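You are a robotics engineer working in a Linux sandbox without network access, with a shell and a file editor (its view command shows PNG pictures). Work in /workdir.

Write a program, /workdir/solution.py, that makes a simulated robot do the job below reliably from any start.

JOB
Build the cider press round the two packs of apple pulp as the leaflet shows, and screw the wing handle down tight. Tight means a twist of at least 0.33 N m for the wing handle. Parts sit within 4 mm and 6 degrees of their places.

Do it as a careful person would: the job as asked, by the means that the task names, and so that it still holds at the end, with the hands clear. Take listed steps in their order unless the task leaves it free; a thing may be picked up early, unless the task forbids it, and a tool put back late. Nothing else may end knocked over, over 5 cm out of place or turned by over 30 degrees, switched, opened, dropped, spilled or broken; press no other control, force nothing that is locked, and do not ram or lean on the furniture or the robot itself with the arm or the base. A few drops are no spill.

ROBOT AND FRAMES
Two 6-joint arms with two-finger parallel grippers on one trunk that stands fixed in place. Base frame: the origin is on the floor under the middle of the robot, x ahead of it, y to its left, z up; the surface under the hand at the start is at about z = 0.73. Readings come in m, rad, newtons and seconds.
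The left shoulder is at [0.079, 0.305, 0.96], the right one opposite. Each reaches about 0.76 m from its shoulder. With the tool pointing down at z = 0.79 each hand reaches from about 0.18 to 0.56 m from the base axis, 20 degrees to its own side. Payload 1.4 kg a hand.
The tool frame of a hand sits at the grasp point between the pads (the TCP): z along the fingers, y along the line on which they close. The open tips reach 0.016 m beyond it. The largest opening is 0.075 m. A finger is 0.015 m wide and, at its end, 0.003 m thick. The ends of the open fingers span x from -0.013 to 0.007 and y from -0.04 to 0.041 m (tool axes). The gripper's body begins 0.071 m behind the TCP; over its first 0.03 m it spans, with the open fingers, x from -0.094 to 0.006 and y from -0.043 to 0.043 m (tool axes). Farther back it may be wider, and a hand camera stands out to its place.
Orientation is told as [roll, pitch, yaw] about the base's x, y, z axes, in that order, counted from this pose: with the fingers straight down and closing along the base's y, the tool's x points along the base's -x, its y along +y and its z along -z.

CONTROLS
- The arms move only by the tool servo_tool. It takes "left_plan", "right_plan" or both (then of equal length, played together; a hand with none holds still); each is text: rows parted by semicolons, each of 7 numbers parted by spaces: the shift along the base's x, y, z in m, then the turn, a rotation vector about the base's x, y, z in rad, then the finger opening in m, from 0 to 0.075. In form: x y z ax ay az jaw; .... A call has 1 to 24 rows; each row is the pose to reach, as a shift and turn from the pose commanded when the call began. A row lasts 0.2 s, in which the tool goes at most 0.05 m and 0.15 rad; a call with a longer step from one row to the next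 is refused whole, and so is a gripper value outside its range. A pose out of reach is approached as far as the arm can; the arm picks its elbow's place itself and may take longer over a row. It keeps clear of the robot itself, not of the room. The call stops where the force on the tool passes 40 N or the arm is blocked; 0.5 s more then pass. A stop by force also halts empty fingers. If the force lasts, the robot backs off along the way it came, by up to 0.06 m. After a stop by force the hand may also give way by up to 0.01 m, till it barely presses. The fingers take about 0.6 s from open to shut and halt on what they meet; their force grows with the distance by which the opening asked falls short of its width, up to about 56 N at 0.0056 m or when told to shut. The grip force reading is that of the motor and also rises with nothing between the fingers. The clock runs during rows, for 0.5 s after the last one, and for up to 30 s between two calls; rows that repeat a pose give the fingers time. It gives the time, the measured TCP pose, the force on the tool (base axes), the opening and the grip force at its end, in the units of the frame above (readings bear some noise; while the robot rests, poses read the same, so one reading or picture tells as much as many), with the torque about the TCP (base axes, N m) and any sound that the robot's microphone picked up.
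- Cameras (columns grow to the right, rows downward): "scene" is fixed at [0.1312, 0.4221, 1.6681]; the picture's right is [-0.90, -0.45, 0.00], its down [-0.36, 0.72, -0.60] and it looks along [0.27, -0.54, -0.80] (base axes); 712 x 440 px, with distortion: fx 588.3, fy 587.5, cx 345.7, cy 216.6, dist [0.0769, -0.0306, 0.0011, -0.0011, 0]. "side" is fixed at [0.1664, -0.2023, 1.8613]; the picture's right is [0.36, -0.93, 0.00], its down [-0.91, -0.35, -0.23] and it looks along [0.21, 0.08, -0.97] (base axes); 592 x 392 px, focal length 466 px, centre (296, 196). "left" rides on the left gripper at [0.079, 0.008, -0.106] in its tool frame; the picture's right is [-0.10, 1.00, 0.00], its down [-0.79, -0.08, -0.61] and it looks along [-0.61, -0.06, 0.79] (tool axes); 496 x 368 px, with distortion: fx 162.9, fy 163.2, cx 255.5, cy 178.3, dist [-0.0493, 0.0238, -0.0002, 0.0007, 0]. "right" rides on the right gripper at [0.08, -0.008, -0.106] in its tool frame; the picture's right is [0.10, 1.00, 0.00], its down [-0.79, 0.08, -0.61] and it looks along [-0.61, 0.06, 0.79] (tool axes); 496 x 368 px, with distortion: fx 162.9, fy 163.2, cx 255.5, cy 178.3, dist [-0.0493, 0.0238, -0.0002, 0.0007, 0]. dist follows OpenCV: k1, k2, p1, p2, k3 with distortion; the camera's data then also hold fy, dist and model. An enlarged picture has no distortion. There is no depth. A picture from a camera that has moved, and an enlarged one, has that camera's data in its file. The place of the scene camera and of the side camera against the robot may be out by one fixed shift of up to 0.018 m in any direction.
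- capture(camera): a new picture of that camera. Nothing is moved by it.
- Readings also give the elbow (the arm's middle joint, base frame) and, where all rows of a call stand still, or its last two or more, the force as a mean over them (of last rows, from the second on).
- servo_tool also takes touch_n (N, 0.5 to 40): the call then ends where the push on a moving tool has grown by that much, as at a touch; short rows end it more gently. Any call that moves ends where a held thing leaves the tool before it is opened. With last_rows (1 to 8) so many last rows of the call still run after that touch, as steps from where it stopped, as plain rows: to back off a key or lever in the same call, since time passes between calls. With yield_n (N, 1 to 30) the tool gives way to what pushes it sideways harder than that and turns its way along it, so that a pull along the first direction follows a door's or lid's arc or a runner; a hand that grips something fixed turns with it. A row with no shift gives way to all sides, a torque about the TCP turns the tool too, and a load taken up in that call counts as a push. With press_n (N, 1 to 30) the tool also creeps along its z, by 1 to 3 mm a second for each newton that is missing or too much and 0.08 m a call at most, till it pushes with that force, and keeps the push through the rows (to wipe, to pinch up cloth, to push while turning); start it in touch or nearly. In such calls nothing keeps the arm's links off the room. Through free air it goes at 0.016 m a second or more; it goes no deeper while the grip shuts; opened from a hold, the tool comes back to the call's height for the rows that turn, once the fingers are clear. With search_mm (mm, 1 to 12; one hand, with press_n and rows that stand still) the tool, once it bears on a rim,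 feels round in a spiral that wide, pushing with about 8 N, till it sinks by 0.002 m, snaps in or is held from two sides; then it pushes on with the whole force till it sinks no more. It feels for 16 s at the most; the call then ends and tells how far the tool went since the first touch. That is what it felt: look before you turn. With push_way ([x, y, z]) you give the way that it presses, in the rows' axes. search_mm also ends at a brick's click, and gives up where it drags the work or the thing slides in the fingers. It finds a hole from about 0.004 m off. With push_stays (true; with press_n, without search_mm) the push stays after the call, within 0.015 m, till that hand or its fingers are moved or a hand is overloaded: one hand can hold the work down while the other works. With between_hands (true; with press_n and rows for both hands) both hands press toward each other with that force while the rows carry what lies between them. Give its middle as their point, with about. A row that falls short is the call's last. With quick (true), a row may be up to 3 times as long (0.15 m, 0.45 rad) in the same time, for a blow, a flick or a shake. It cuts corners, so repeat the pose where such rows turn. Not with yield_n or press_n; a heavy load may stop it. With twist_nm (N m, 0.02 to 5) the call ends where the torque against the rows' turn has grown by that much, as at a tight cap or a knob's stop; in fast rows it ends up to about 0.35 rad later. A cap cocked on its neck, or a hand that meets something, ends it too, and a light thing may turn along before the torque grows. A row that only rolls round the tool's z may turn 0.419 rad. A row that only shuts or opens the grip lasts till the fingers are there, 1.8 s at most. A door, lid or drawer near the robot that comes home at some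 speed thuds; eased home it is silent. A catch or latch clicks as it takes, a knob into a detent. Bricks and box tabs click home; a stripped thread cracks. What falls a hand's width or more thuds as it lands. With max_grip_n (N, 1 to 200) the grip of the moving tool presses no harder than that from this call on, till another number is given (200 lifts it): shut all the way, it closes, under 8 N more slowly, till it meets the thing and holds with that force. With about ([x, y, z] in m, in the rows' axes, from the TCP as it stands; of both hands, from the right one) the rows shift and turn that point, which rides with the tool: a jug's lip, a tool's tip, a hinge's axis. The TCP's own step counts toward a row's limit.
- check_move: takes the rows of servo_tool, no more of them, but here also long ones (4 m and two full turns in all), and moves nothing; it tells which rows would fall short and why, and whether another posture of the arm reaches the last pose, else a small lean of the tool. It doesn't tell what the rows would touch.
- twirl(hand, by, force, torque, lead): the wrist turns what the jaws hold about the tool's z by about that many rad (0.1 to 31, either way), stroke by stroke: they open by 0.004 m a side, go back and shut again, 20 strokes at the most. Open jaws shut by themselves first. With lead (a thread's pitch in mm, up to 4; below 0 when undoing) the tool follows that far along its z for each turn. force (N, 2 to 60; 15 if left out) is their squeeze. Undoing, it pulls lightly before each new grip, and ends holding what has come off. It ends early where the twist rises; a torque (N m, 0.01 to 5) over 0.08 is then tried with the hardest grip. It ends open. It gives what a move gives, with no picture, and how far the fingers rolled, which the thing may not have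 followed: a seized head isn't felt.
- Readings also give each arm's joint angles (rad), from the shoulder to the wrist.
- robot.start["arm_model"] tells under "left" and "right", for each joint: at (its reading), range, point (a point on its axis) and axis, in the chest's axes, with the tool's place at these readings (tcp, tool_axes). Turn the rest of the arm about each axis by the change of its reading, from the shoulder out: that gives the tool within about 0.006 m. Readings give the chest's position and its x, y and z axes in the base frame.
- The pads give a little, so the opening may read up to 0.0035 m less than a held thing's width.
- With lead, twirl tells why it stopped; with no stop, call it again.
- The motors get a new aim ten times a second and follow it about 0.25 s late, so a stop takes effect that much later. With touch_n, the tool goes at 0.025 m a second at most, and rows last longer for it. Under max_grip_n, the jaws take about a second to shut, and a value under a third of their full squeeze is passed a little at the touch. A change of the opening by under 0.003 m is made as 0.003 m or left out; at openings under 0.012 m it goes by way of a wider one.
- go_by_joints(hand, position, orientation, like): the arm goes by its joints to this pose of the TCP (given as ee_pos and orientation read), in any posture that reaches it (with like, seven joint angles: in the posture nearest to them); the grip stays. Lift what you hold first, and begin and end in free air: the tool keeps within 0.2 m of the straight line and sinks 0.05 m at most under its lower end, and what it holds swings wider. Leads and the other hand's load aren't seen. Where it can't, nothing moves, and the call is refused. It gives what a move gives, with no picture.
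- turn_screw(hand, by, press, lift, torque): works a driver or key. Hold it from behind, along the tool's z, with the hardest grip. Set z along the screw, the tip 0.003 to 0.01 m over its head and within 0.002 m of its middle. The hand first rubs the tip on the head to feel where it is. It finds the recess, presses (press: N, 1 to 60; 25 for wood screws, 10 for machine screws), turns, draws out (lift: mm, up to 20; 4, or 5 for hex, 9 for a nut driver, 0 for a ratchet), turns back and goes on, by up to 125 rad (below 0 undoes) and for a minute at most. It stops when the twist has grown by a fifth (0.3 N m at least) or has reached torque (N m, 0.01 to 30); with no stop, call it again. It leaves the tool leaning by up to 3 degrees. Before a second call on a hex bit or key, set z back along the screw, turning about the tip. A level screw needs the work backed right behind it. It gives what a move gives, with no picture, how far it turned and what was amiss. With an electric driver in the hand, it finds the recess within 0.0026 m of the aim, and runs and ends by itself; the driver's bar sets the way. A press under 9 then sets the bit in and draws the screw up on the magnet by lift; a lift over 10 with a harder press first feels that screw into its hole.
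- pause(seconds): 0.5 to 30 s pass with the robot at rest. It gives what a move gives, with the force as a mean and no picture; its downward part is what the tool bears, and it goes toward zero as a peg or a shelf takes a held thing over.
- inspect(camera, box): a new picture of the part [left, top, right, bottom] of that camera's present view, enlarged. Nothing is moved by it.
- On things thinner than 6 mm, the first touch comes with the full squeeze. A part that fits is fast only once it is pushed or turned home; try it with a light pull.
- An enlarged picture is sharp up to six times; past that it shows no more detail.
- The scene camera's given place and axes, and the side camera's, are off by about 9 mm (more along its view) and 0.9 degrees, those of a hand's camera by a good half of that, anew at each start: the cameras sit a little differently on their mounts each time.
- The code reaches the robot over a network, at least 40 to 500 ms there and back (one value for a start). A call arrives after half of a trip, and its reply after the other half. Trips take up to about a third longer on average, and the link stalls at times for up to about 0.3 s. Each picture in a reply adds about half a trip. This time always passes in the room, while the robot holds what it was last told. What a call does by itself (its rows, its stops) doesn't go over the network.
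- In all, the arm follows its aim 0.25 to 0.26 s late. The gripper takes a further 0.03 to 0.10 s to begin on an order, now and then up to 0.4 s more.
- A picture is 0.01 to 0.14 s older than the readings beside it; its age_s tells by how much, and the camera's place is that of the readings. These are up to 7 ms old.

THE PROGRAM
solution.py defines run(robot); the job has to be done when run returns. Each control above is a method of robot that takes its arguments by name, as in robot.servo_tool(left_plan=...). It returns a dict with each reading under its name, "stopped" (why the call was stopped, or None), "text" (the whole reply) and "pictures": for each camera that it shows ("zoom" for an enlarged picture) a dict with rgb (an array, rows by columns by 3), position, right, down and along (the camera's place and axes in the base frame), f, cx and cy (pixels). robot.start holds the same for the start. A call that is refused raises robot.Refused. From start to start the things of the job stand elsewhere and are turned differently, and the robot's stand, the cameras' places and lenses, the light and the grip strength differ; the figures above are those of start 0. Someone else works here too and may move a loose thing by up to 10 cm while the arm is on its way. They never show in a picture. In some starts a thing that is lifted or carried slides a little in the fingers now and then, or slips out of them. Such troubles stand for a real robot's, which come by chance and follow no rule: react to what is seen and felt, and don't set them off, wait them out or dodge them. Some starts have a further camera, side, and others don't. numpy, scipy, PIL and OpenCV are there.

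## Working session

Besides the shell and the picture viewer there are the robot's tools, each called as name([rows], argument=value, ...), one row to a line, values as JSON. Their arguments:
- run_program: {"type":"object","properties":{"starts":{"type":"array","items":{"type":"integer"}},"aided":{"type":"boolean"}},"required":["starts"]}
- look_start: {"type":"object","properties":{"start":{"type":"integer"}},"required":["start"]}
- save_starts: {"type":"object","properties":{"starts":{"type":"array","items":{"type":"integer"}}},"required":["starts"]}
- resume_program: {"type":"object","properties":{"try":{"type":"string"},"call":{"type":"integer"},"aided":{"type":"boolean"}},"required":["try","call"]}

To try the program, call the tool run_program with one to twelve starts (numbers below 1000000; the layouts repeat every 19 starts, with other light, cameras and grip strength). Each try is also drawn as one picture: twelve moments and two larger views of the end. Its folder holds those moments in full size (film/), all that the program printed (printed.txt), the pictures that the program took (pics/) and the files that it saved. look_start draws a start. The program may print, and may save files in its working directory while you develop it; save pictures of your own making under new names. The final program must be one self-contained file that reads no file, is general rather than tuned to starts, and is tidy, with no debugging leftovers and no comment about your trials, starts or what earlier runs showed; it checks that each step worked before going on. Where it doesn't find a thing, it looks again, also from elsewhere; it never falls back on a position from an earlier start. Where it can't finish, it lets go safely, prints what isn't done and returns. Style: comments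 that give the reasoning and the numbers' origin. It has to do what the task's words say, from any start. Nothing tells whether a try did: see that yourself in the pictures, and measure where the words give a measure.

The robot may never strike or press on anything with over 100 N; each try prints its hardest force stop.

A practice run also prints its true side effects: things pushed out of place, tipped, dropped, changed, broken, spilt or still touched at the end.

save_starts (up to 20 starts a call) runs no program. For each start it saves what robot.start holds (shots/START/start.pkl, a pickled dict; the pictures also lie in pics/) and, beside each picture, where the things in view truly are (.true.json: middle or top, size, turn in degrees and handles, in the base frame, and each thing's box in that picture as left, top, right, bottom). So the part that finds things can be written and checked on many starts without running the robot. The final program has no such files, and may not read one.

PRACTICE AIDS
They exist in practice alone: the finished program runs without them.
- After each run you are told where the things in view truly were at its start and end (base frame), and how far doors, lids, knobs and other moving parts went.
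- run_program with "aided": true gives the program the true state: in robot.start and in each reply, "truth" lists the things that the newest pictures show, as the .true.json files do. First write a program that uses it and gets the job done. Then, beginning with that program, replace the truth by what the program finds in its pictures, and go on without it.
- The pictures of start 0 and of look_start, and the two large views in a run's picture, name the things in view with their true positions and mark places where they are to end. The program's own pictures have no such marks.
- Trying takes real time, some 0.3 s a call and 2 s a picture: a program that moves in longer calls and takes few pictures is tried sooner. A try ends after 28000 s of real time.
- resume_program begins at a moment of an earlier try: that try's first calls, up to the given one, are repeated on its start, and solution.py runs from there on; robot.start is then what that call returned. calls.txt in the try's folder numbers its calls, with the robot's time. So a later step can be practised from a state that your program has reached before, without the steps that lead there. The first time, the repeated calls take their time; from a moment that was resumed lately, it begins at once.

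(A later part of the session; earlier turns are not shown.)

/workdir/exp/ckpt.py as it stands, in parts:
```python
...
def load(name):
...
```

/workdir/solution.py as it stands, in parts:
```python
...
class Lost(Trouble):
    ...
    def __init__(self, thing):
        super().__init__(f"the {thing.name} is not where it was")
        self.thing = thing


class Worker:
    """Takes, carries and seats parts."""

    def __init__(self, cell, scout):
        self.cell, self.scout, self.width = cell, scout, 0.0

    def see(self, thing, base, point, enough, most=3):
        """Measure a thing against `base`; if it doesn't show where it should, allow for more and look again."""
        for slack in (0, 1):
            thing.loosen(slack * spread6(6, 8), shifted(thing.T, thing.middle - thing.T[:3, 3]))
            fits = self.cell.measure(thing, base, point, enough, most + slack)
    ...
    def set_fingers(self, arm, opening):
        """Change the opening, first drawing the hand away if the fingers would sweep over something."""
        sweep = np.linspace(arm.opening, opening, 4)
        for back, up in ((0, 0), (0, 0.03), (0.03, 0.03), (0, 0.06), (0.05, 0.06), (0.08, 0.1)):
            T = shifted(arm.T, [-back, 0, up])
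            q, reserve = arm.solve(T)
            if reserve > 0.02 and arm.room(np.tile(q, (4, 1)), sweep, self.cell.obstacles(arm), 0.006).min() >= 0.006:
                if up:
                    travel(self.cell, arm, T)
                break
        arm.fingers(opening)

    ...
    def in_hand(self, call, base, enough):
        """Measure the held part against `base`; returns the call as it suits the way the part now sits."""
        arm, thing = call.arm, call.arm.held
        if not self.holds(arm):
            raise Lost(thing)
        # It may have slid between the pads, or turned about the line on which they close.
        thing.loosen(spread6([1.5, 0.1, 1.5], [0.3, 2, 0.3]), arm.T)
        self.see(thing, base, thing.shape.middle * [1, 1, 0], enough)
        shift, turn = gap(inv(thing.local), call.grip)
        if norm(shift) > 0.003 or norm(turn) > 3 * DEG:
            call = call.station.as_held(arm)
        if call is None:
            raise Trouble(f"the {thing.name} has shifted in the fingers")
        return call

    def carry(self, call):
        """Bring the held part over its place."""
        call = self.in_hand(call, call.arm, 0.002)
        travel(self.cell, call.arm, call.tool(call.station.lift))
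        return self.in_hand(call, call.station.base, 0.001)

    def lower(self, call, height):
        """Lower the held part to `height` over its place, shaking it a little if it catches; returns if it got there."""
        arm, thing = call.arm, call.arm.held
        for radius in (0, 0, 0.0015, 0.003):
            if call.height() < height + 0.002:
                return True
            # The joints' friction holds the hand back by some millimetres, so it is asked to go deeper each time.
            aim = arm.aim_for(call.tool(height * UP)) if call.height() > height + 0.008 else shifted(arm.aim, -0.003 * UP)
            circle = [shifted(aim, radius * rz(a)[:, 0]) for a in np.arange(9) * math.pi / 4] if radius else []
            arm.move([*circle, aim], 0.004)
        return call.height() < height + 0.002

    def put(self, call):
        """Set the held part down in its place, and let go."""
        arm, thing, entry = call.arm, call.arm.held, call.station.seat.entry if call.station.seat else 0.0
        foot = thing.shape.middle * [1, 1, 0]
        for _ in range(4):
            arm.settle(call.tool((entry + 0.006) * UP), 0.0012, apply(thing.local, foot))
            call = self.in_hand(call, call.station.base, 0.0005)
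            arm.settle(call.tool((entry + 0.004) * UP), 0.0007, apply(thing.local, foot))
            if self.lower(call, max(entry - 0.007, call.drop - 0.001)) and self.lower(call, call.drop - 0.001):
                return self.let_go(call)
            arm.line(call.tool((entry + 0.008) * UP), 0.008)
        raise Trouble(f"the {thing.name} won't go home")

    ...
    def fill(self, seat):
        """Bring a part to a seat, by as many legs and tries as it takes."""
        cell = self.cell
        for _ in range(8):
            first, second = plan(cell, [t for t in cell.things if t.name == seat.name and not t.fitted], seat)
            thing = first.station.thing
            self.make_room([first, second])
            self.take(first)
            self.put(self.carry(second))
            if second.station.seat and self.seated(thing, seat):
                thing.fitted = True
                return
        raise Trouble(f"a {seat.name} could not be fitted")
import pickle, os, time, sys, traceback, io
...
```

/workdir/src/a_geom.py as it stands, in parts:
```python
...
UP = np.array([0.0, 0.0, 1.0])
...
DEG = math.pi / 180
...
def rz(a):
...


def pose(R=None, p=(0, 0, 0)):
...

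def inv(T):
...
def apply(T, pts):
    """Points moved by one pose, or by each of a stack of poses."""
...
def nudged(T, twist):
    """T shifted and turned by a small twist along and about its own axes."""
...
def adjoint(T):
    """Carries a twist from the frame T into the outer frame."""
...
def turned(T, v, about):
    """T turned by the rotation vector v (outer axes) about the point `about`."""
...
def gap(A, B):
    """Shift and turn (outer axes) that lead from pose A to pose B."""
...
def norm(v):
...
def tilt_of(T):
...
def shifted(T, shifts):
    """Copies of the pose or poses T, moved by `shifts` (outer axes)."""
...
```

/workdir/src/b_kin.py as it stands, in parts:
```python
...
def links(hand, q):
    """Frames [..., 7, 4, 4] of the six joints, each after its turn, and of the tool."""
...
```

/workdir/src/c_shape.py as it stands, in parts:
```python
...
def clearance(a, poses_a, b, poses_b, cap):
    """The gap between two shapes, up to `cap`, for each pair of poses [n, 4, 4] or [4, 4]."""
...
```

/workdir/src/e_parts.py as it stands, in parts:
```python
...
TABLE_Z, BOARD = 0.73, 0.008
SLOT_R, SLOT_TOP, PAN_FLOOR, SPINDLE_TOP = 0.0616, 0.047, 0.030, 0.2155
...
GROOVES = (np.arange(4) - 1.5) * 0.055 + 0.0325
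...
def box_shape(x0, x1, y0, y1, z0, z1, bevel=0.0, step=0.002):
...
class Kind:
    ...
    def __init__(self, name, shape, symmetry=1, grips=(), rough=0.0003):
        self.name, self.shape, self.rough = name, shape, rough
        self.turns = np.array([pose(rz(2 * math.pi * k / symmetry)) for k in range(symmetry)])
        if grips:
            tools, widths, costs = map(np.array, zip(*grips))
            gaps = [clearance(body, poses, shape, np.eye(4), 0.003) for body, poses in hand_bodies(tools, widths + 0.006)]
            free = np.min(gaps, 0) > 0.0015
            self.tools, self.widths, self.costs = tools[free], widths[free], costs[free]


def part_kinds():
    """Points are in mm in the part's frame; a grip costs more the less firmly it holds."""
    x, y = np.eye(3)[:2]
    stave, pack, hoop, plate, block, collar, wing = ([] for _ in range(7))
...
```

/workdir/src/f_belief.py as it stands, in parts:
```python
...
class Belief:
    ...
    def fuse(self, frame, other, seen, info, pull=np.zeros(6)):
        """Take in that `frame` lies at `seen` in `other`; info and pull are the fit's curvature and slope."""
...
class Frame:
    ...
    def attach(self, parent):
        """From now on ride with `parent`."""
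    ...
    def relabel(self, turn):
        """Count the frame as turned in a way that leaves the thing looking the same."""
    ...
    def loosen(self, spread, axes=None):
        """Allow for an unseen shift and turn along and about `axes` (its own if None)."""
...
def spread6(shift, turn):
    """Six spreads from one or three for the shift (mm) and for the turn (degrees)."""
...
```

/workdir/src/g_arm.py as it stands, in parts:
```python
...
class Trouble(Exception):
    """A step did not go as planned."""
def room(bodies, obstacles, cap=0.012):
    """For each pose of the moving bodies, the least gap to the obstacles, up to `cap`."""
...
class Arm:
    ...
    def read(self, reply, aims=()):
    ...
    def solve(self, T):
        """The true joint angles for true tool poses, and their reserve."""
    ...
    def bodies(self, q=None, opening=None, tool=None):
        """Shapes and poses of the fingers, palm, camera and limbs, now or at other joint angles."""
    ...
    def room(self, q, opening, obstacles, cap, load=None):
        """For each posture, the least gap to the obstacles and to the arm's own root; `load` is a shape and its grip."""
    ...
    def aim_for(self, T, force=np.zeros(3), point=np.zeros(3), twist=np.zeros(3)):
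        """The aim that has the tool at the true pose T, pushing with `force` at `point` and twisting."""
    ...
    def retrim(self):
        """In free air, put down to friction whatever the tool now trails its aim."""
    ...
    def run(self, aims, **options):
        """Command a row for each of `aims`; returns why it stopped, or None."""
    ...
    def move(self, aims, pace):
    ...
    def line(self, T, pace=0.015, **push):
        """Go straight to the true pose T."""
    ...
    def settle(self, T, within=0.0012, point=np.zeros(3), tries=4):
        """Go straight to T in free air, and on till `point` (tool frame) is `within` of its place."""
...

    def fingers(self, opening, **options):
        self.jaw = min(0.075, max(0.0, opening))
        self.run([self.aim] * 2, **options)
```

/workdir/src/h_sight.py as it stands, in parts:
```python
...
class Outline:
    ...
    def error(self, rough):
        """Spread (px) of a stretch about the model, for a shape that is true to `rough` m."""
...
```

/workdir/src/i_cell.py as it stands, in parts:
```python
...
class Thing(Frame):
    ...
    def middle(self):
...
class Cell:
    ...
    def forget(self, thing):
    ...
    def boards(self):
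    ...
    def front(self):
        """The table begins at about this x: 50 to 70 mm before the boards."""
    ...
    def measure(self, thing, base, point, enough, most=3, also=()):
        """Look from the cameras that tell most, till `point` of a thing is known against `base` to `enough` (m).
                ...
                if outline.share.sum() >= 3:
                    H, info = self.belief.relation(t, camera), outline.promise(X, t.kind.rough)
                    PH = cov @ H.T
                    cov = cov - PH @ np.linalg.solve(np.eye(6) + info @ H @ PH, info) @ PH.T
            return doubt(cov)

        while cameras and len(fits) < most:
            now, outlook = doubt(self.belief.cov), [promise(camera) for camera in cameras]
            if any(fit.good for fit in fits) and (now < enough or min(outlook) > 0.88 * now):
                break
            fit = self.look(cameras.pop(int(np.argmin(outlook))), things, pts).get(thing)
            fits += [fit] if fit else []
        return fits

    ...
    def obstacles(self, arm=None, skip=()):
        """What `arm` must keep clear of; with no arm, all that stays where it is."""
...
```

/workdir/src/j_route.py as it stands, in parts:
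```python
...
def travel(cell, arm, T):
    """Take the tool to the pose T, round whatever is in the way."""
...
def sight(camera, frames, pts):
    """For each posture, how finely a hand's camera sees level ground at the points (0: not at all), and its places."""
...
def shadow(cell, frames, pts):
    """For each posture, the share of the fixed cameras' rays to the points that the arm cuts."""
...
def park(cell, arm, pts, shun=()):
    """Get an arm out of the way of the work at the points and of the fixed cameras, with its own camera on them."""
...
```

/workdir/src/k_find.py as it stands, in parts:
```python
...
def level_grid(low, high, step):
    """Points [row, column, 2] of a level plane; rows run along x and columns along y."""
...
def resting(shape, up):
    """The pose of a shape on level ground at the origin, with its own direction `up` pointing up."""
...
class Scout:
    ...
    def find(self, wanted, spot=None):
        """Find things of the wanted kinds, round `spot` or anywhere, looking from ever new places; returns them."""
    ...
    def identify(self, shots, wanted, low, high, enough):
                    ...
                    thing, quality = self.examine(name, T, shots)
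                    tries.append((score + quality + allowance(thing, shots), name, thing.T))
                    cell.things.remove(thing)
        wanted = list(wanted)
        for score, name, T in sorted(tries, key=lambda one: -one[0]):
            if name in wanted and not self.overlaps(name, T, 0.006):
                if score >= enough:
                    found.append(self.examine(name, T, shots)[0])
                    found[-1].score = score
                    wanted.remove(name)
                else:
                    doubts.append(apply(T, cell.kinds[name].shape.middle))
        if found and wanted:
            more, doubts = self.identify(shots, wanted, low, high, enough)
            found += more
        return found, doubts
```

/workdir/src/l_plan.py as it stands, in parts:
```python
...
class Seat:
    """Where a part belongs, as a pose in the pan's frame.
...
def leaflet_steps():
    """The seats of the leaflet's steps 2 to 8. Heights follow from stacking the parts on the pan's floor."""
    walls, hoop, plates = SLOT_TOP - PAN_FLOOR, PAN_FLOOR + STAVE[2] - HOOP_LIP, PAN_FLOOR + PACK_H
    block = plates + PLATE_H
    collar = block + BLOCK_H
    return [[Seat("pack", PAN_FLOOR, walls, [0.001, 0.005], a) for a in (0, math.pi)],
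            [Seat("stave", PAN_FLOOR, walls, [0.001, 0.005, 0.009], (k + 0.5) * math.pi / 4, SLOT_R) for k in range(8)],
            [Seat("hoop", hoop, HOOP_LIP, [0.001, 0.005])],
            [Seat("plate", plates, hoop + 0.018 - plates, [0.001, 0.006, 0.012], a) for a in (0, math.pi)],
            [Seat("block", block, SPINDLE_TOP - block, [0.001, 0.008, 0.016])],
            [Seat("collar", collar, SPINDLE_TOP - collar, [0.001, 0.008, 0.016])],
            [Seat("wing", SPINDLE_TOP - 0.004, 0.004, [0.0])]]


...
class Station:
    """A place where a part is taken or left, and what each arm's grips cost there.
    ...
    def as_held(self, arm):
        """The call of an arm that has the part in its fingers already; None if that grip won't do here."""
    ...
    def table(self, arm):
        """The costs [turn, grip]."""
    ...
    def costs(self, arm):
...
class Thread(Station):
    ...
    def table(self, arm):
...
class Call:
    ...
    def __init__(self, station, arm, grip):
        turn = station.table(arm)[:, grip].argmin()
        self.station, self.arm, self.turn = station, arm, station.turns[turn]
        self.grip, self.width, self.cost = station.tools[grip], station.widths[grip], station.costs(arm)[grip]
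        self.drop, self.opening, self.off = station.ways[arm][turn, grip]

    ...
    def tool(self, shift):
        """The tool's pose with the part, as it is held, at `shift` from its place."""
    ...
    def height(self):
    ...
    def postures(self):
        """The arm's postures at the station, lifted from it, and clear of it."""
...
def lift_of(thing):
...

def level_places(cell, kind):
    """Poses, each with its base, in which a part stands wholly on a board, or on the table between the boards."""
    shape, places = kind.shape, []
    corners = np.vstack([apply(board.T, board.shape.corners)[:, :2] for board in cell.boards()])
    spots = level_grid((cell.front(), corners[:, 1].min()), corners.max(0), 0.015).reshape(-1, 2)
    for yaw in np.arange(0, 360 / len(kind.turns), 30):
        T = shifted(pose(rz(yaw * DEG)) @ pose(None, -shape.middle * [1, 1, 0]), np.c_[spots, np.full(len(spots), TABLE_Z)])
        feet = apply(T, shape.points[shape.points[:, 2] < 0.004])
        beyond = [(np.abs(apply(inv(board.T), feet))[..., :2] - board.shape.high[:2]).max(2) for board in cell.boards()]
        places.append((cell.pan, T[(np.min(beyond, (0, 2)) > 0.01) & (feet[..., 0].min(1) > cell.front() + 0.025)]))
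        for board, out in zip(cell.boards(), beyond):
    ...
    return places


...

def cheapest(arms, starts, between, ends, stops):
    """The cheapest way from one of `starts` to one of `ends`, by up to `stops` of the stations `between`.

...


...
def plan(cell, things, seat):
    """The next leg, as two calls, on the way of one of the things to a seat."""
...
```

```bash
cd /workdir; cat src/c_shape.py | sed -n 1,207p; ./lg 023 | tail -40
```

```text
# -------------------------------------------------------------------- shapes
class Convex:
    """The points with normals @ x <= offsets, and within `radius` of an upright axis if given."""

    def __init__(self, normals, offsets, radius=None, centre=(0, 0)):
        self.normals, self.offsets = np.array(normals, float), np.array(offsets, float)
        self.radius, self.centre = radius, np.array(centre, float)

    def span(self, origin, rays):
        """Where the rays origin + t * rays go in and come out."""
        along = rays @ self.normals.T
        along = np.where(np.abs(along) < 1e-12, 1e-12, along)
        t = (self.offsets - self.normals @ origin) / along
        enter, leave = np.where(along < 0, t, -1e9).max(1), np.where(along > 0, t, 1e9).min(1)
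        if self.radius:
            o, d = origin[:2] - self.centre, rays[:, :2]
            a, b = (d * d).sum(1) + 1e-15, d @ o
            root = np.sqrt(np.maximum(b * b - a * (o @ o - self.radius ** 2), 0))
            enter, leave = np.maximum(enter, (-b - root) / a), np.minimum(leave, (-b + root) / a)
        return enter, leave

    def distance(self, pts):
        """Signed distance of points, a lower bound near the corners."""
        d = (pts @ self.normals.T - self.offsets).max(-1)
        if self.radius:
            d = np.maximum(d, np.linalg.norm(pts[..., :2] - self.centre, axis=-1) - self.radius)
        return d


def slab(z0, z1, radius=None, centre=(0, 0)):
    return Convex([-UP, UP], [-z0, z1], radius, centre)


def oblong(x0, x1, y0, y1, yaw=0.0):
    return np.array([[x0, y0], [x1, y0], [x1, y1], [x0, y1]]) @ rz(yaw)[:2, :2].T


def bow(radius, flat, z, facets):
    """Corners of the part of a circle beyond x = flat."""
    a = np.linspace(-1, 1, facets + 1) * math.acos(flat / radius)
    return np.c_[radius * np.cos(a), radius * np.sin(a), np.full(len(a), z)]


class Shape:
    """A part as solids (each less an optional hollow) and as samples of its edges.

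    An edge sample is a row of: point, tangent, the normals of its two faces,
    the radius to which the edge is rounded, the number of its stretch, and how it
    shows: 0 always, 1 only as a contour, 2 never.
    """

    def __init__(self, step=0.002):
        self.step = step
        self.solids, self.barrels, self.edges = [], [], np.zeros((0, 15))

    def add_edge(self, pts, tangent, n1, n2, bevel, soft=0):
        rows = np.zeros((len(pts), 15))
        rows[:, 0:3], rows[:, 3:6], rows[:, 6:9], rows[:, 9:12] = pts, tangent, n1, n2
        # Samples share a number, and so their errors, in stretches of about 20 mm.
        stretch = np.arange(len(pts)) * max(1, round(len(pts) * self.step / 0.02)) // len(pts)
        rows[:, 12], rows[:, 13], rows[:, 14] = bevel, len(self.edges) + stretch, soft
        self.edges = np.vstack([self.edges, rows])

    def line(self, a, b, n1, n2, bevel=0.0, soft=0):
        a, b = np.array(a, float), np.array(b, float)
        n = max(1, int(norm(b - a) / self.step + 0.137))
        self.add_edge(a + np.outer((np.arange(n) + 0.5) / n, b - a), unit(b - a), n1, n2, bevel, soft)

    def arc(self, radius, z, face, side=1, bevel=0.0, centre=(0, 0)):
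        n = max(16, int(2 * math.pi * radius / self.step + 0.137))
        a = 2 * math.pi * (np.arange(n) + 0.5) / n
        out = np.c_[np.cos(a), np.sin(a), np.zeros(n)]
        self.add_edge(radius * out + [*centre, z], np.cross(UP, out), side * out, face * UP, bevel)

    def walls(self, outline, z0, z1, bevel=0.0, side=1, edges="tbv"):
        """Top, bottom and vertical edges of an upright prism; returns the prism."""
        pts = np.c_[outline, np.zeros(len(outline))]
        normals = [unit(np.cross(b - a, UP)) for a, b in zip(pts, np.roll(pts, -1, 0))]
        for k, (a, b) in enumerate(zip(pts, np.roll(pts, -1, 0))):
            n, before = side * normals[k], side * normals[k - 1]
            if "t" in edges:
                self.line(a + z1 * UP, b + z1 * UP, n, UP, bevel)
            if "b" in edges:
                self.line(a + z0 * UP, b + z0 * UP, n, -UP, bevel)
            if "v" in edges:
                self.line(a + z0 * UP, a + z1 * UP, n, before, bevel)
        return Convex(normals + [-UP, UP], [n @ a for n, a in zip(normals, pts)] + [-z0, z1])

    def prism(self, outline, z0, z1, bevel=0.0, edges="tbv", hollow=None):
        self.solids.append((self.walls(outline, z0, z1, bevel, 1, edges), hollow))

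    def bore(self, radius, z0, z1, bevel=0.0, edges="tb"):
        for key, z, face in (("t", z1, 1), ("b", z0, -1)):
            if key in edges:
                self.arc(radius, z, face, -1, bevel)
        return slab(z0 - 1e-4, z1 + 1e-4, radius)

    def cylinder(self, radius, z0, z1, bevel=0.0, edges="tbv", hollow=None, centre=(0, 0)):
        for key, z, face in (("t", z1, 1), ("b", z0, -1)):
            if key in edges:
                self.arc(radius, z, face, 1, bevel, centre)
        if "v" in edges:
            self.barrels.append((radius, z0 + bevel, z1 - bevel, centre))
        self.solids.append((slab(z0, z1, radius, centre), hollow))

    def loft(self, rings, bevel=0.0, crease=0.8):
        """A convex body through rings of corners (anticlockwise about the way they are stacked).

        Edges whose faces meet at less than `crease` rad count only as contours.
        """
        rings = np.array(rings, float)
        after = np.roll(rings, -1, 1)
        sides = np.cross(after[1:] - rings[:-1], rings[1:] - after[:-1])
        sides /= np.linalg.norm(sides, axis=2, keepdims=True)
        ends = [sign * unit(np.cross(rings[k], after[k]).sum(0)) for sign, k in ((-1, 0), (1, -1))]
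        for i, j in np.ndindex(rings.shape[:2]):
            below = sides[i - 1, j] if i else ends[0]
            above = sides[i, j] if i < len(sides) else ends[1]
            edges = [(after[i, j], below, above)]
            if i < len(sides):
                edges.append((rings[i + 1, j], sides[i, j], sides[i, j - 1]))
            for end, n1, n2 in edges:
                self.line(rings[i, j], end, n1, n2, bevel, n1 @ n2 > math.cos(crease))
        normals = np.vstack([sides.reshape(-1, 3), ends])
        self.solids.append((Convex(normals, (rings.reshape(-1, 3) @ normals.T).max(0)), None))

    def done(self):
        """Work out the bounding box and the points by which contact is tested."""
        pts = [self.edges[:, :3]]
        for radius, z0, z1, centre in self.barrels:
            n = max(6, int(2 * math.pi * radius / 0.012))
            a, z = np.meshgrid(2 * math.pi * np.arange(n) / n, np.arange(z0, z1, 0.005))
            pts.append(np.c_[radius * np.cos(a.ravel()) + centre[0], radius * np.sin(a.ravel()) + centre[1], z.ravel()])
        pts = np.vstack(pts)
        self.low, self.high = pts.min(0), pts.max(0)
        self.middle, self.radius = (self.low + self.high) / 2, norm(self.high - self.low) / 2
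        self.corners = np.array([np.where(k, self.high, self.low) for k in np.ndindex(2, 2, 2)])
        self.points = pts[np.unique(np.round(pts / max(0.004, self.step)), axis=0, return_index=True)[1]]
        return self

    def outline(self, eye):
        """The edge samples that face the eye: points, tangents, edge numbers, the points before rounding."""
        e = self.edges
        ray = e[:, :3] - eye
        front1, front2 = (ray * e[:, 6:9]).sum(1) < 0, (ray * e[:, 9:12]).sum(1) < 0
        contour = front1 != front2
        # A rounded edge shows its contour, or its highlight, a little inside the sharp corner.
        middle = e[:, 6:9] + e[:, 9:12]
        out = np.where(contour[:, None], np.cross(ray, e[:, 3:6]), middle)
        out *= (np.where((out * middle).sum(1) < 0, -1, 1) / (np.linalg.norm(out, axis=1) + 1e-12))[:, None]
        inset = middle / np.maximum(1 + (e[:, 6:9] * e[:, 9:12]).sum(1), 0.3)[:, None]
        seen = (contour & (e[:, 14] < 2)) | (front1 & (e[:, 14] == 0))
        parts = [np.c_[e[:, :3] + e[:, 12:13] * (out - inset), e[:, 3:6], e[:, 13], e[:, :3]][seen]]
        for k, (radius, z0, z1, centre) in enumerate(self.barrels):
            to_eye = eye[:2] - centre
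            n = max(1, int((z1 - z0) / self.step + 0.137))
            for side in (-1, 1):
                a = math.atan2(to_eye[1], to_eye[0]) + side * math.acos(min(1, radius / (norm(to_eye) + 1e-9)))
                x, y = centre[0] + radius * math.cos(a), centre[1] + radius * math.sin(a)
                rows = np.tile([x, y, 0, 0, 0, 1, -100.0 * (2 * k + 1 + (side > 0)), x, y, 0], (n, 1))
                rows[:, 2] = rows[:, 9] = z0 + (z1 - z0) * (np.arange(n) + 0.5) / n
                parts.append(rows)
        rows = np.vstack(parts)
        return rows[:, :3], rows[:, 3:6], rows[:, 6], rows[:, 7:]

    def depth(self, origin, rays, graze=0.0):
        """First t at which each of the unit rays is inside the part for longer than `graze`."""
        first = np.full(len(rays), 1e9)
        to_middle = self.middle - origin
        near = np.nonzero(to_middle @ to_middle - (rays @ to_middle) ** 2 < self.radius ** 2)[0]
        for solid, hollow in self.solids if len(near) else ():
            enter, leave = solid.span(origin, rays[near])
            enter = np.maximum(enter, 0)
            if hollow is not None:
                h0, h1 = hollow.span(origin, rays[near])
                enter = np.where((h0 <= enter + graze) & (h1 > enter), h1, enter)
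            first[near] = np.where(leave - enter > graze, np.minimum(first[near], enter), first[near])
        return first

    def distance(self, pts):
        d = np.full(pts.shape[:-1], 1e9)
        for solid, hollow in self.solids:
            ds = solid.distance(pts)
            d = np.minimum(d, ds if hollow is None else np.maximum(ds, -hollow.distance(pts)))
        return d


def clearance(a, poses_a, b, poses_b, cap):
    """The gap between two shapes, up to `cap`, for each pair of poses [n, 4, 4] or [4, 4]."""
    a_in_b = (inv(poses_b) @ poses_a).reshape(-1, 4, 4)
    gaps = np.full(len(a_in_b), cap)
    sides = ((a, b, a_in_b), (b, a, inv(a_in_b)))
    near = np.ones(len(gaps), bool)
    for one, other, T in sides:
        box = apply(T, one.corners)
        near &= ((box.min(1) < other.high + cap) & (box.max(1) > other.low - cap)).all(1)
    near = np.nonzero(near)[0]
    for chunk in np.array_split(near, len(near) // 200 + 1) if len(near) else ():
        for one, other, T in sides:
            pts = apply(T[chunk], one.points)
            k, j = np.nonzero(((pts > other.low - cap) & (pts < other.high + cap)).all(2))
            np.minimum.at(gaps, chunk[k], other.distance(pts[k, j]))
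    return gaps


221 PLAN stave -112 left w11 z106: [0.45 0.24] e45 o22 d0 c0.0 > [ 0.42 -0.06] e45 o22 d9 c0.5 SEAT 2s
254 SEATED stave [-0.3  0.2 -0.5] [0.19 0.28 0.33] t 490.7
254 PLAN stave -67 right w11 z111: [0.4  0.32] e14 o22 d0 c0.0 > [ 0.46 -0.06] e15 o22 d9 c0.7 SEAT 2s
291 SEATED stave [ 0.1 -0.7 -0.6] [-0.87  0.06  0.05] t 554.9
291 PLAN stave -22 left w11 z105: [0.45 0.33] e52 o22 d0 c0.3 > [ 0.5  -0.01] e52 o22 d5 c0.6 SEAT 2s
329 SEATED stave [ 0.4  0.2 -0.4] [ 0.16 -0.11  0.01] t 614.0
329 PLAN stave 112 left w11 z106: [0.51 0.24] e75 o22 d0 c0.0 > [0.4  0.05] e75 o22 d5 c0.4 SEAT 4s
363 SEATED stave [-0.1 -1.  -1.1] [-0.23 -0.33  0.08] t 668.1
363 PLAN stave 157 left w11 z106: [0.51 0.33] e67 o22 d0 c0.1 > [0.37 0.01] e67 o22 d5 c0.4 SEAT 2s
397 SEATED stave [-0.6 -0.6 -0.9] [-0.52 -0.03  0.23] t 724.4
397 PLAN stave 22 left w42 z111: [0.56 0.24] e59 o22 d0 c0.0 > [0.48 0.03] e60 o6 d9 c2.6 SEAT 2s
418 in hand [ 1.9 -0.1 -1.3] [ 0.58 -3.62  0.41] REVISED [0.49 0.03] e63 o6 d9 c2.9
426 lower to 10 False off [ 0.3 -0.2 16.2] [-0.5  -0.21 -0.  ] F [ 2.3 -2.1  4.7] aim-read [  1.3  -0.3 -13.6] gap 41.1 t 772.1
443 SEATED stave [ 0.3 -0.2 -1. ] [ 0.03 -0.83 -0.01] t 793.1
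443 PLAN stave -157 left w42 z98: [0.56 0.33] e22 o22 d0 c0.0 > [0.45 0.23] e22 o22 d1 c1.3 REST 5s
473 PLAN stave -157 left w11 z106: [0.45 0.23] e37 o22 d0 c0.0 > [ 0.38 -0.03] e37 o22 d5 c0.4 SEAT 1s
511 SEATED stave [-0.1 -0.1 -0.6] [-0.29  0.22 -0.07] t 913.6
511 PLAN hoop 0 right w5 z32: [ 0.51 -0.34] e45 o22 d0 c0.8 > [ 0.44 -0.07] e45 o22 d5 c0.4 SEAT 0s
526 in hand [ 2.  -0.  -2.7] [ 0.1  -0.31  0.06] REVISED [ 0.45 -0.07] e45 o22 d5 c0.4
542 SEATED hoop [ 2.1  1.6 -1.5] [-0.01  0.28  0.4 ] t 965.3
542 PLAN plate 0 right w59 z28: [ 0.4  -0.37] e35 o15 d0 c0.5 > [ 0.46 -0.  ] e37 o15 d12 c1.4 SEAT 1s
545   see 545 right plate q0.35 n30 s7 [ 0.1 -2.9 -2.4] [-0.07  0.37  0.35] BAD
546   see 546 scene plate q0.14 n40 s5 [ 3.2 -0.8 -0.2] [-0.04  0.04 -0.83] BAD
547   see 547 side plate q0.14 n22 s0 [-0.3 -0.7  0.1] [0.02 0.1  0.81] BAD
552   see 552 scene plate q0.26 n40 s3 [-1.9  0.9  0.8] [-0.43  0.18 -2.3 ] BAD
553   see 553 left plate q0.23 n27 s5 [-2.6 -0.8  1.8] [0.25 0.44 1.23] BAD
555   see 555 scene plate q0.20 n32 s2 [-1.7 -0.4  0.8] [0.03 0.   0.44] BAD
556   see 556 side plate q0.20 n15 s1 [ 1.3 -0.8  0. ] [ 0.06 -0.07  0.67] BAD
557   see 557 left plate q0.22 n24 s0 [-0.2  0.2  0. ] [-0.06  0.12 -0.36] BAD
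    raise Lost(thing)
<run_path>.Lost: the plate is not where it was
```

```bash
cd /workdir; cat shots/1/pics/000_scene.true.json | python3 -c "
import json,sys
d=json.load(sys.stdin); print({k:v for k,v in d.items() if k!='things'})
for t in d['things']:
    if 'stave' not in t['name']: print(t)
"; ls runs; ls runs/025*; cat runs/025*/calls.txt | tail -5; ./lg 025 WING
```

```text
{'time_s': 0.0}
{'name': 'press pan', 'centre': [0.422, -0.007, 0.838], 'size': [0.214, 0.239, 0.216], 'yaw': -80.0, 'tilt': 0, 'foot_top_z': [0.73, 0.945], 'box': [248, 226, 366, 341]}
{'name': 'pack of apple pulp', 'centre': [0.327, 0.394, 0.786], 'size': [0.095, 0.04, 0.094], 'yaw': 158.0, 'tilt': 0, 'foot_top_z': [0.739, 0.833], 'box': [518, 271, 569, 333]}
{'name': 'half round plate', 'centre': [0.398, -0.256, 0.757], 'size': [0.102, 0.044, 0.037], 'yaw': -87.0, 'tilt': 0, 'foot_top_z': [0.739, 0.776], 'box': [179, 222, 228, 248]}
{'name': 'pack of apple pulp', 'centre': [0.324, 0.204, 0.786], 'size': [0.095, 0.04, 0.094], 'yaw': 127.0, 'tilt': 0, 'foot_top_z': [0.739, 0.833], 'box': [411, 242, 465, 291]}
{'name': 'half round plate', 'centre': [0.405, -0.368, 0.757], 'size': [0.102, 0.044, 0.037], 'yaw': -87.0, 'tilt': 0, 'foot_top_z': [0.739, 0.776], 'box': [129, 209, 177, 236]}
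{'name': 'basket hoop', 'centre': [0.513, -0.275, 0.759], 'size': [0.153, 0.153, 0.041], 'yaw': -87.0, 'tilt': 0, 'foot_top_z': [0.739, 0.78], 'box': [116, 246, 202, 320]}
{'name': 'bridge block', 'centre': [0.537, -0.387, 0.751], 'size': [0.036, 0.092, 0.024], 'yaw': -87.0, 'tilt': 0, 'foot_top_z': [0.739, 0.763], 'box': [74, 248, 123, 299]}
{'name': 'thrust collar', 'centre': [0.297, -0.377, 0.745], 'size': [0.038, 0.038, 0.014], 'yaw': -26.0, 'tilt': 28, 'foot_top_z': [0.727, 0.763], 'box': [163, 179, 182, 192]}
002_start0
004_start2
005_start2
006_start18
007_start2
008_start2
009_start0
009_start11
009_start4
010_start4
011_start4
012_start0
012_start10
012_start13
012_start17
012_start4
012_start7
013_start13
013_start7
014_start22
014_start7
015_start22
015_start7
016_start0
016_start1
016_start2
016_start7
018_start3
019_start0
019_start1
019_start2
019_start4
019_start5
019_start6
019_start7
019_start8
019_start9
020_start10
020_start11
020_start12
020_start13
020_start14
020_start15
020_start16
020_start17
020_start18
021_start6
022_start1
023_start1
024_start1
024_start9
025_start9
calls.txt
ck117.pkl
ck98.pkl
film
film.png
log.txt
ov
pics
printed.txt
rec.pkl
solution.py
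117 202.3 s inspect
118 205.2 s servo_tool
119 208.1 s servo_tool
120 211.3 s servo_tool
121 213.2 s servo_tool
 83 WING lowered [ -0.    1.7 212.1] yaw 135 tilt 0.3
 84 WING pressed F [ 0.1 -0.1  1.5] [  0.1   1.3 208.6] yaw 135 tilt 0.4
 87 WING seen [  0.2   0.2 210.3] yaw 135 tilt 0.3
 87 WING stroke 60
 88 WING turned F [ 0.6 -1.7  3.4] tq [0.06 0.1  0.04] [ -0.5   0.5 209.1] yaw 106 tilt 1.0
 89 WING turned F [-0.6 -0.2  2.5] tq [-0.07 -0.12  0.07] [ -0.9   1.  208.4] yaw 76 tilt 0.7
 92 WING seen [  0.    0.3 209.5] yaw 76 tilt 1.0
 98 WING released [ -0.1  -0.1 209.8] yaw 77 tilt 0.2
 98 WING crank left 29.999999999999996 0.5235987755982988
103 WING tip err [-10.4   8.9  -0.2] F [-2.6069  2.7449  0.2   ]
104 WING tip err [-16.9  14.6  10.7] F [-2.2316  4.1833  1.9   ]
107 WING cranked [  0.1  -0.1 207.8] yaw 106 tilt 0.3
108 WING tip err [-35.5  15.1  13.3] F [-6.9264  6.173   6.1   ]
109 WING tip err [-3.7 -0.5 13.2] F [-1.0101 -1.1269  2.    ]
112 WING cranked [  0.1   0.  206.7] yaw 103 tilt 0.6
113 WING tip err [-7.2  6.9 -0.3] F [-1.6605  3.068  -0.6   ]
114 WING tip err [-16.6  14.5  11.6] F [-3.8463  3.5897  1.7   ]
117 WING cranked [  0.1  -0.2 204.8] yaw 107 tilt 0.5
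119 WING push 6 moved [-41.8  -3.6   9.5] F [-1.5437  0.9311 -0.1   ] aim [1.3 1.5 2.5]
```

```bash
cd /workdir; cp -r src /tmp/src_ctx6; python3 - <<'EOF'
import re
p='src/l_plan.py'; s=open(p).read()
s=s.replace('''[Seat("wing", SPINDLE_TOP - 0.004, 0.004, [0.0])]]''','''[Seat("wing", SPINDLE_TOP - 0.005, 0.005, [0.0])]]''')
old=s[s.index('def level_places'):s.index('def cheapest')]
new='''def level_places(cell, kind, up):
    """Poses, each with its base, in which a part rests wholly on a board, or on the table between the boards."""
    shape, rest, places = kind.shape, resting(kind.shape, up), []
    corners = np.vstack([apply(board.T, board.shape.corners)[:, :2] for board in cell.boards()])
    spots = level_grid((cell.front(), corners[:, 1].min()), corners.max(0), 0.015).reshape(-1, 2)
    for yaw in np.arange(0, 360 / len(kind.turns) if up[2] == 1 else 360, 30):
        T = shifted(pose(rz(yaw * DEG)) @ rest, np.c_[spots, np.full(len(spots), TABLE_Z)])
        feet = apply(T, shape.points[apply(rest, shape.points)[:, 2] < 0.004])
        beyond = [(np.abs(apply(inv(board.T), feet))[..., :2] - board.shape.high[:2]).max(2) for board in cell.boards()]
        places.append((cell.pan, T[(np.min(beyond, (0, 2)) > 0.01) & (feet[..., 0].min(1) > cell.front() + 0.025)]))
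        for board, out in zip(cell.boards(), beyond):
            # The wide hoop stands firmly even with a part of it over the edge.
            on = shifted(T[out.max(1) < (0.03 if kind.name == "hoop" else -0.003)], (board.T[2, 3] + BOARD - TABLE_Z) * UP)
            places.append((board, on[clearance(shape, shifted(on, 0.012 * UP), board.shape, board.T, 0.01) >= 0.01]))
    return places


def rests(cell, thing, obstacles, up=UP, drops=(0.001,)):
    """Stations at which a part may be left, with its direction `up` upward; a stave only stands in the rack's grooves."""
    if thing.name == "stave" and up[2] == 1:
        rack = next(t for t in cell.boards() if t.name == "rack")
        places = [(rack, shifted(rack.T, [rack.T[:3, :3] @ [x, y, BOARD] for y in (-0.055, -0.02, 0.02, 0.055)])) for x in GROOVES]
    else:
        places = level_places(cell, thing.kind, up)
    ground = [t.shape for t in cell.boards()] + [cell.fixtures[0][0]]
    stations, loose = [], [(shape, T) for shape, T in obstacles if shape not in ground]
    for base, poses in places:
        gaps = room([(thing.shape, poses)], loose, 0.03) if len(poses) else np.zeros(0)
        # The roomiest ones, some way apart.
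        while len(gaps) and gaps.max() > 0.01:
            T = poses[gaps.argmax()]
            turns = None if up[2] == 1 else np.eye(4)[None]
            stations.append(Station(thing, base, inv(base.T) @ T, obstacles, lift_of(thing), drops, 1.2, turns))
            gaps[np.linalg.norm(poses[:, :3, 3] - T[:3, 3], axis=1) < (0.02 if base.name == "rack" else 0.06)] = 0
    return stations


'''
s=s.replace(old,new)
s=s.replace('(0.02 if base.name == "rack" else 0.06)','(0.02 if thing.name == "stave" and up[2] == 1 else 0.06)')
s=s.replace('''        self.station, self.arm, self.turn = station, arm, station.turns[turn]
''','''        self.station, self.arm, self.turn = station, arm, station.turns[turn]
''')
open(p,'w').write(s)

p='src/i_cell.py'; s=open(p).read()
s=s.replace('''            if any(fit.good for fit in fits) and (now < enough or min(outlook) > 0.88 * now):''','''            # A fit to the wrong edges may pass as good, but hardly twice, and never as very good.
            sure = sum(1 + (fit.quality > 0.55) for fit in fits if fit.good) >= 2
            if sure and (now < enough or min(outlook) > 0.88 * now):''')
open(p,'w').write(s)

p='src/k_find.py'; s=open(p).read()
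s=s.replace("                    found[-1].score = score\n","")
open(p,'w').write(s)
EOF
cat > src/m_work.py <<'EOF'


# ------------------------------------------------------------------ handling
WEIGHTS = {"pack": 2.7, "stave": 0.4, "hoop": 2.0, "plate": 0.5, "block": 0.6, "collar": 0.5, "wing": 1.0}    # N
PITCH = 0.003    # of the spindle's thread, which is right-handed


class Worker:
    """Takes, carries and seats parts."""

    def __init__(self, cell, scout):
        self.cell, self.scout, self.width = cell, scout, 0.0

    def shows(self, thing, base, point, enough, wider=False):
        """Measure a thing against `base`; returns whether it shows where it should, or with `wider` near there."""
        for slack in range(1 + wider):
            thing.loosen(slack * spread6(6, 8), shifted(thing.T, thing.middle - thing.T[:3, 3]))
            fits = self.cell.measure(thing, base, point, enough, 3 + slack)
            if fits and 2 * sum(fit.good for fit in fits) >= len(fits) + slack:
                return True
        return False

    def make_room(self, arm, postures, pts):
        """Have the other arm out of the way of an arm's postures, with its camera on the points."""
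        cell, other = self.cell, self.cell.other(arm)
        shun = [(shape, T) for shape, poses in arm.bodies(postures, np.full(len(postures), 0.075)) for T in poses]
        frames = other.stand @ links(other.hand, other.q[None])
        if (other.room(other.q[None], 0.075, shun, 0.03)[0] < 0.03 or shadow(cell, frames, pts)[0] > 0.2
                or sight(cell.cameras[other.hand], frames, pts)[0].min() == 0):
            park(cell, other, pts, shun)

    def set_fingers(self, arm, opening):
        """Change the opening, first drawing the hand away if the fingers would sweep over something."""
        if abs(arm.opening - opening) < 0.002:
            return
        sweep = np.linspace(arm.opening, opening, 4)
        for back, up in ((0, 0), (0, 0.03), (0.03, 0.03), (0, 0.06), (0.05, 0.06), (0.08, 0.1)):
            T = shifted(arm.T, [-back, 0, up])
            q, reserve = arm.solve(T)
            if reserve > 0.02 and arm.room(np.tile(q, (4, 1)), sweep, self.cell.obstacles(arm), 0.006).min() >= 0.006:
                if up:
                    travel(self.cell, arm, T)
                break
        arm.fingers(opening)

    def holds(self, arm):
        # The pads give by up to 3.5 mm, and packs are lumpy.
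        return max(self.width - 0.008, 0.3 * self.width) < arm.opening < self.width + 0.005

    def grasp(self, call):
        """Close the fingers on a part."""
        arm, thing, grip = call.arm, call.station.thing, call.grip
        thing.relabel(call.turn)
        self.set_fingers(arm, call.opening)
        travel(self.cell, arm, shifted(thing.T @ grip, call.off))
        for share, within in ((0.45, 0.002), (0, 0.0012)):
            thing.loosen(spread6([1.5, 1.5, 0.3], [0.3, 0.3, 1.5]), pose(None, thing.middle))
            if not self.shows(thing, arm, grip[:3, 3], within):
                raise Trouble(f"the {thing.name} is not where it was")
            arm.settle(shifted(thing.T @ grip, share * call.off), within)
        self.width = call.width
        arm.fingers(0)
        if not self.holds(arm):
            arm.fingers(call.opening)
            arm.line(shifted(arm.T, call.off))
            raise Trouble(f"the fingers have missed the {thing.name}")

    def take(self, call):
        cell, arm, thing, grip = self.cell, call.arm, call.station.thing, call.grip
        self.grasp(call)
        # Closing, the pads have centred the part and turned it flat against them.
        thing.attach(arm)
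        thing.loosen(spread6([1, 4, 1], [4, 2, 4]), arm.T)
        A, rough = adjoint(inv(grip)), 1 + 1000 * thing.kind.rough
        firm = 1 / spread6([4, 0.4 * rough, 4], [0.6 * rough, 6, 0.6 * rough]) ** 2
        cell.belief.fuse(thing, arm, inv(grip), A.T @ np.diag(firm) @ A)
        arm.held, arm.load = thing, (WEIGHTS[thing.name], apply(thing.local, thing.shape.middle))
        arm.line(shifted(arm.T, call.station.lift), 0.008)

    def in_hand(self, call, base, enough):
        """Measure the held part against `base`; returns the call as it suits the way the part now sits."""
        arm, thing = call.arm, call.arm.held
        # It may have slid between the pads, or turned about the line on which they close.
        thing.loosen(spread6([1.5, 0.1, 1.5], [0.3, 2, 0.3]), arm.T)
        if not (self.holds(arm) and self.shows(thing, base, thing.shape.middle * [1, 1, 0], enough, wider=True)):
            raise Trouble(f"the {thing.name} is not in the fingers as it was")
        shift, turn = gap(inv(thing.local), call.grip)
        if norm(shift) > 0.003 or norm(turn) > 3 * DEG:
            call = call.station.as_held(arm)
        if call is None:
            raise Trouble(f"the {thing.name} has shifted too far in the fingers")
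        return call

    def carry(self, call):
        """Bring the held part over its place."""
        call = self.in_hand(call, call.arm, 0.002)
        travel(self.cell, call.arm, call.tool(call.station.lift))
        return self.in_hand(call, call.station.base, 0.001)

    def lower(self, call, height):
        """Lower the held part to `height` over its place, shaking it a little if it catches; returns if it got there."""
        arm = call.arm
        for radius in (0, 0, 0.0015, 0.003):
            if call.height() < height + 0.002:
                return True
            # The joints' friction holds the hand back by some millimetres, so it is asked to go deeper each time.
            aim = arm.aim_for(call.tool(height * UP)) if call.height() > height + 0.008 else shifted(arm.aim, -0.003 * UP)
            circle = [shifted(aim, radius * rz(a)[:, 0]) for a in np.arange(9) * math.pi / 4] if radius else []
            arm.move([*circle, aim], 0.004)
        return call.height() < height + 0.002

    def put(self, call):
        """Set the held part down in its place, and let go."""
        arm, thing, seat = call.arm, call.arm.held, call.station.seat
        foot, entry = thing.shape.middle * [1, 1, 0], seat.entry if seat else 0.0
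        for _ in range(4):
            arm.settle(call.tool((entry + 0.006) * UP), 0.0012, apply(thing.local, foot))
            call = self.in_hand(call, call.station.base, 0.0005)
            arm.settle(call.tool((entry + 0.004) * UP), 0.0007, apply(thing.local, foot))
            if self.lower(call, max(entry - 0.007, call.drop - 0.001)) and self.lower(call, call.drop - 0.001):
                if seat and seat.name == "wing":
                    self.start_thread(call)
                return self.let_go(call)
            arm.line(call.tool((entry + 0.008) * UP), 0.008)
        raise Trouble(f"the {thing.name} won't go home")

    def start_thread(self, call):
        """Press the held wing handle on the spindle, and turn it by up to a quarter so that the thread takes."""
        arm, hub = call.arm, apply(call.arm.held.local, [0, 0, 0])
        stroke = screwed(arm.T, self.cell.pan.T[:3, 3], np.arange(0, 91, 5) * DEG)
        q, reserve = arm.solve(stroke)
        # Near its full stretch the arm pushes hard for a small error.
        free = (reserve > 0.25) & (arm.room(q, call.opening, self.cell.obstacles(arm), 0.004) > 0.002)
        stroke = stroke[:1 + np.cumprod(free[1:]).sum()]
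        for tools in (stroke[:1], stroke):
            arm.move([arm.aim_for(T, -5 * UP, hub) for T in tools], 0.012)
        arm.move([arm.aim_for(arm.T)], 0.004)
        call.off = 0.04 * UP

    def let_go(self, call):
        arm, thing = call.arm, call.arm.held
        # Relieved of the weight, the arm would spring up.
        before = arm.aim_for(arm.T)
        arm.load = 0.0, np.zeros(3)
        arm.move([arm.aim_for(arm.T) @ inv(before) @ arm.aim], 0.008)
        fall = call.height()
        arm.release()
        thing.local = shifted(thing.T, -fall * UP)
        thing.loosen(spread6(1.5, 1.5))
        arm.fingers(call.opening)
        arm.retrim()
        arm.line(shifted(arm.T, call.off), 0.01)

    def seated(self, thing, seat):
        """Whether a part is within the 4 mm and 6 degrees that the job allows, less what the cameras may be out."""
        pan = self.cell.pan
        # The pan stands loose, and may have been nudged.
        pan.loosen(spread6([0.3, 0.3, 0], [0, 0, 0.15]))
        if not self.shows(thing, pan, thing.shape.middle, 0.0007, wider=True):
            raise Trouble(f"the {thing.name} is not where it was put")
        place = pan.T @ seat.local
        if seat.name in ("collar", "wing"):
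            turn = tilt_of(thing.T)
        else:
            turn = min(norm(gap(place @ T, thing.T)[1]) for T in thing.kind.turns)
        return norm(thing.middle - apply(place, thing.shape.middle)) < 0.0038 and turn < 5 * DEG

    def set_down(self, arm):
        """Get rid of the held part at a free place: upright if the grip allows, else just as it is held."""
        cell, thing = self.cell, arm.held
        for up, drops in ((UP, (0.001,)), (thing.T[2, :3] * 0.999, (0.002, 0.01, 0.025))):
            calls = [station.as_held(arm) for station in rests(cell, thing, cell.obstacles(), up, drops)]
            for call in sorted(filter(None, calls), key=lambda call: call.cost)[:3]:
                with contextlib.suppress(Trouble):
                    if arm.held and self.holds(arm):
                        travel(cell, arm, call.tool(call.station.lift))
                        arm.settle(call.tool((call.drop + 0.008) * UP), 0.002)
                        self.lower(call, call.drop - 0.001)
                        self.let_go(call)
            if not (arm.held and self.holds(arm)):
                return
        raise Trouble(f"no free place to set the {thing.name} down")

    def withdraw(self, arm):
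        """Raise the hand over all that may stand on the table."""
        up = max(0.04, TABLE_Z + 0.16 - arm.T[2, 3])
        for back in (0, 0.04, 0.08, 0.12):
            with contextlib.suppress(Trouble):
                return travel(self.cell, arm, shifted(arm.T, [-back, 0, up]))

    def recover(self, arm, thing):
        """After a mishap, empty the hand, draw it away and find out where the part is; returns the part."""
        cell = self.cell
        if arm.held and self.holds(arm):
            self.set_down(arm)
        arm.release()
        self.withdraw(arm)
        thing.loosen(spread6(1.5, 1.5))
        if self.shows(thing, cell.pan, thing.shape.middle, 0.002):
            return thing
        # It may be anywhere within 10 cm and more, so the hands keep over that ground.
        spot = np.r_[thing.middle[:2], TABLE_Z]
        cell.forget(thing)
        cell.fixtures.append((box_shape(-0.14, 0.14, -0.14, 0.14, 0, 0.12, step=0.1), pose(None, spot)))
        try:
            return self.scout.find([thing.name], spot)[0]
        finally:
            del cell.fixtures[-1]

    def fill(self, seat):
        """Bring a part to a seat, by as many legs and tries as it takes; returns the part."""
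        cell = self.cell
        things = [t for t in cell.things if t.name == seat.name and not t.fitted]
        for _ in range(8):
            first, second = plan(cell, things, seat)
            arm, thing = first.arm, first.station.thing
            try:
                ends = [first.postures(), second.postures()]
                self.make_room(arm, np.vstack([*ends, np.linspace(ends[0][1], ends[1][1], 6)]), apply(second.T, thing.shape.corners))
                self.take(first)
                self.put(self.carry(second))
                if second.station.seat and self.seated(thing, seat):
                    thing.fitted = True
                    thing.attach(cell.pan)
                    return thing
            except Trouble:
                thing.kind.mistrust(first.grip)
                thing = self.recover(arm, thing)
            things = [thing]
        raise Trouble(f"a {seat.name} could not be fitted")
EOF
python3 - <<'EOF'
p='/workdir/src/g_arm.py'; s=open(p).read()
s=s.replace('''    def fingers(self, opening, **options):
        self.jaw = min(0.075, max(0.0, opening))
        self.run([self.aim] * 2, **options)
''','''    def fingers(self, opening):
        self.jaw = min(0.075, max(0.0, opening))
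        self.run([self.aim] * 2)

    def release(self):
        """Count the hand as empty."""
        if self.held:
            self.held.attach(None)
        self.held, self.load = None, (0.0, np.zeros(3))
''')
open(p,'w').write(s)
p='/workdir/src/e_parts.py'; s=open(p).read()
s=s.replace('''            self.tools, self.widths, self.costs = tools[free], widths[free], costs[free]
''','''            self.tools, self.widths, self.costs = tools[free], widths[free], costs[free]

    def mistrust(self, tool):
        """Make a grip that has failed, and those within 20 degrees of it, dearer."""
        self.costs[(self.tools[:, :3, :3] * tool[:3, :3]).sum((1, 2)) > 1 + 2 * math.cos(20 * DEG)] += 0.3
''')
open(p,'w').write(s)
p='/workdir/src/m_work.py'; s=open(p).read()
s=s.replace('''

class Worker:''','''

def screwed(T, axis, angles):
    """The pose T, turned down the thread round the point `axis` by each of the angles."""
    return np.array([shifted(turned(T, -a * UP, axis), -PITCH * a / (2 * math.pi) * UP) for a in angles])


class Worker:''',1)
open(p,'w').write(s)
EOF
grep -n "options" src/*.py
```

```text
src/g_arm.py:140:    def run(self, aims, **options):
src/g_arm.py:145:            reply = self.robot.servo_tool(**{self.hand + "_plan": plan}, **options)
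```

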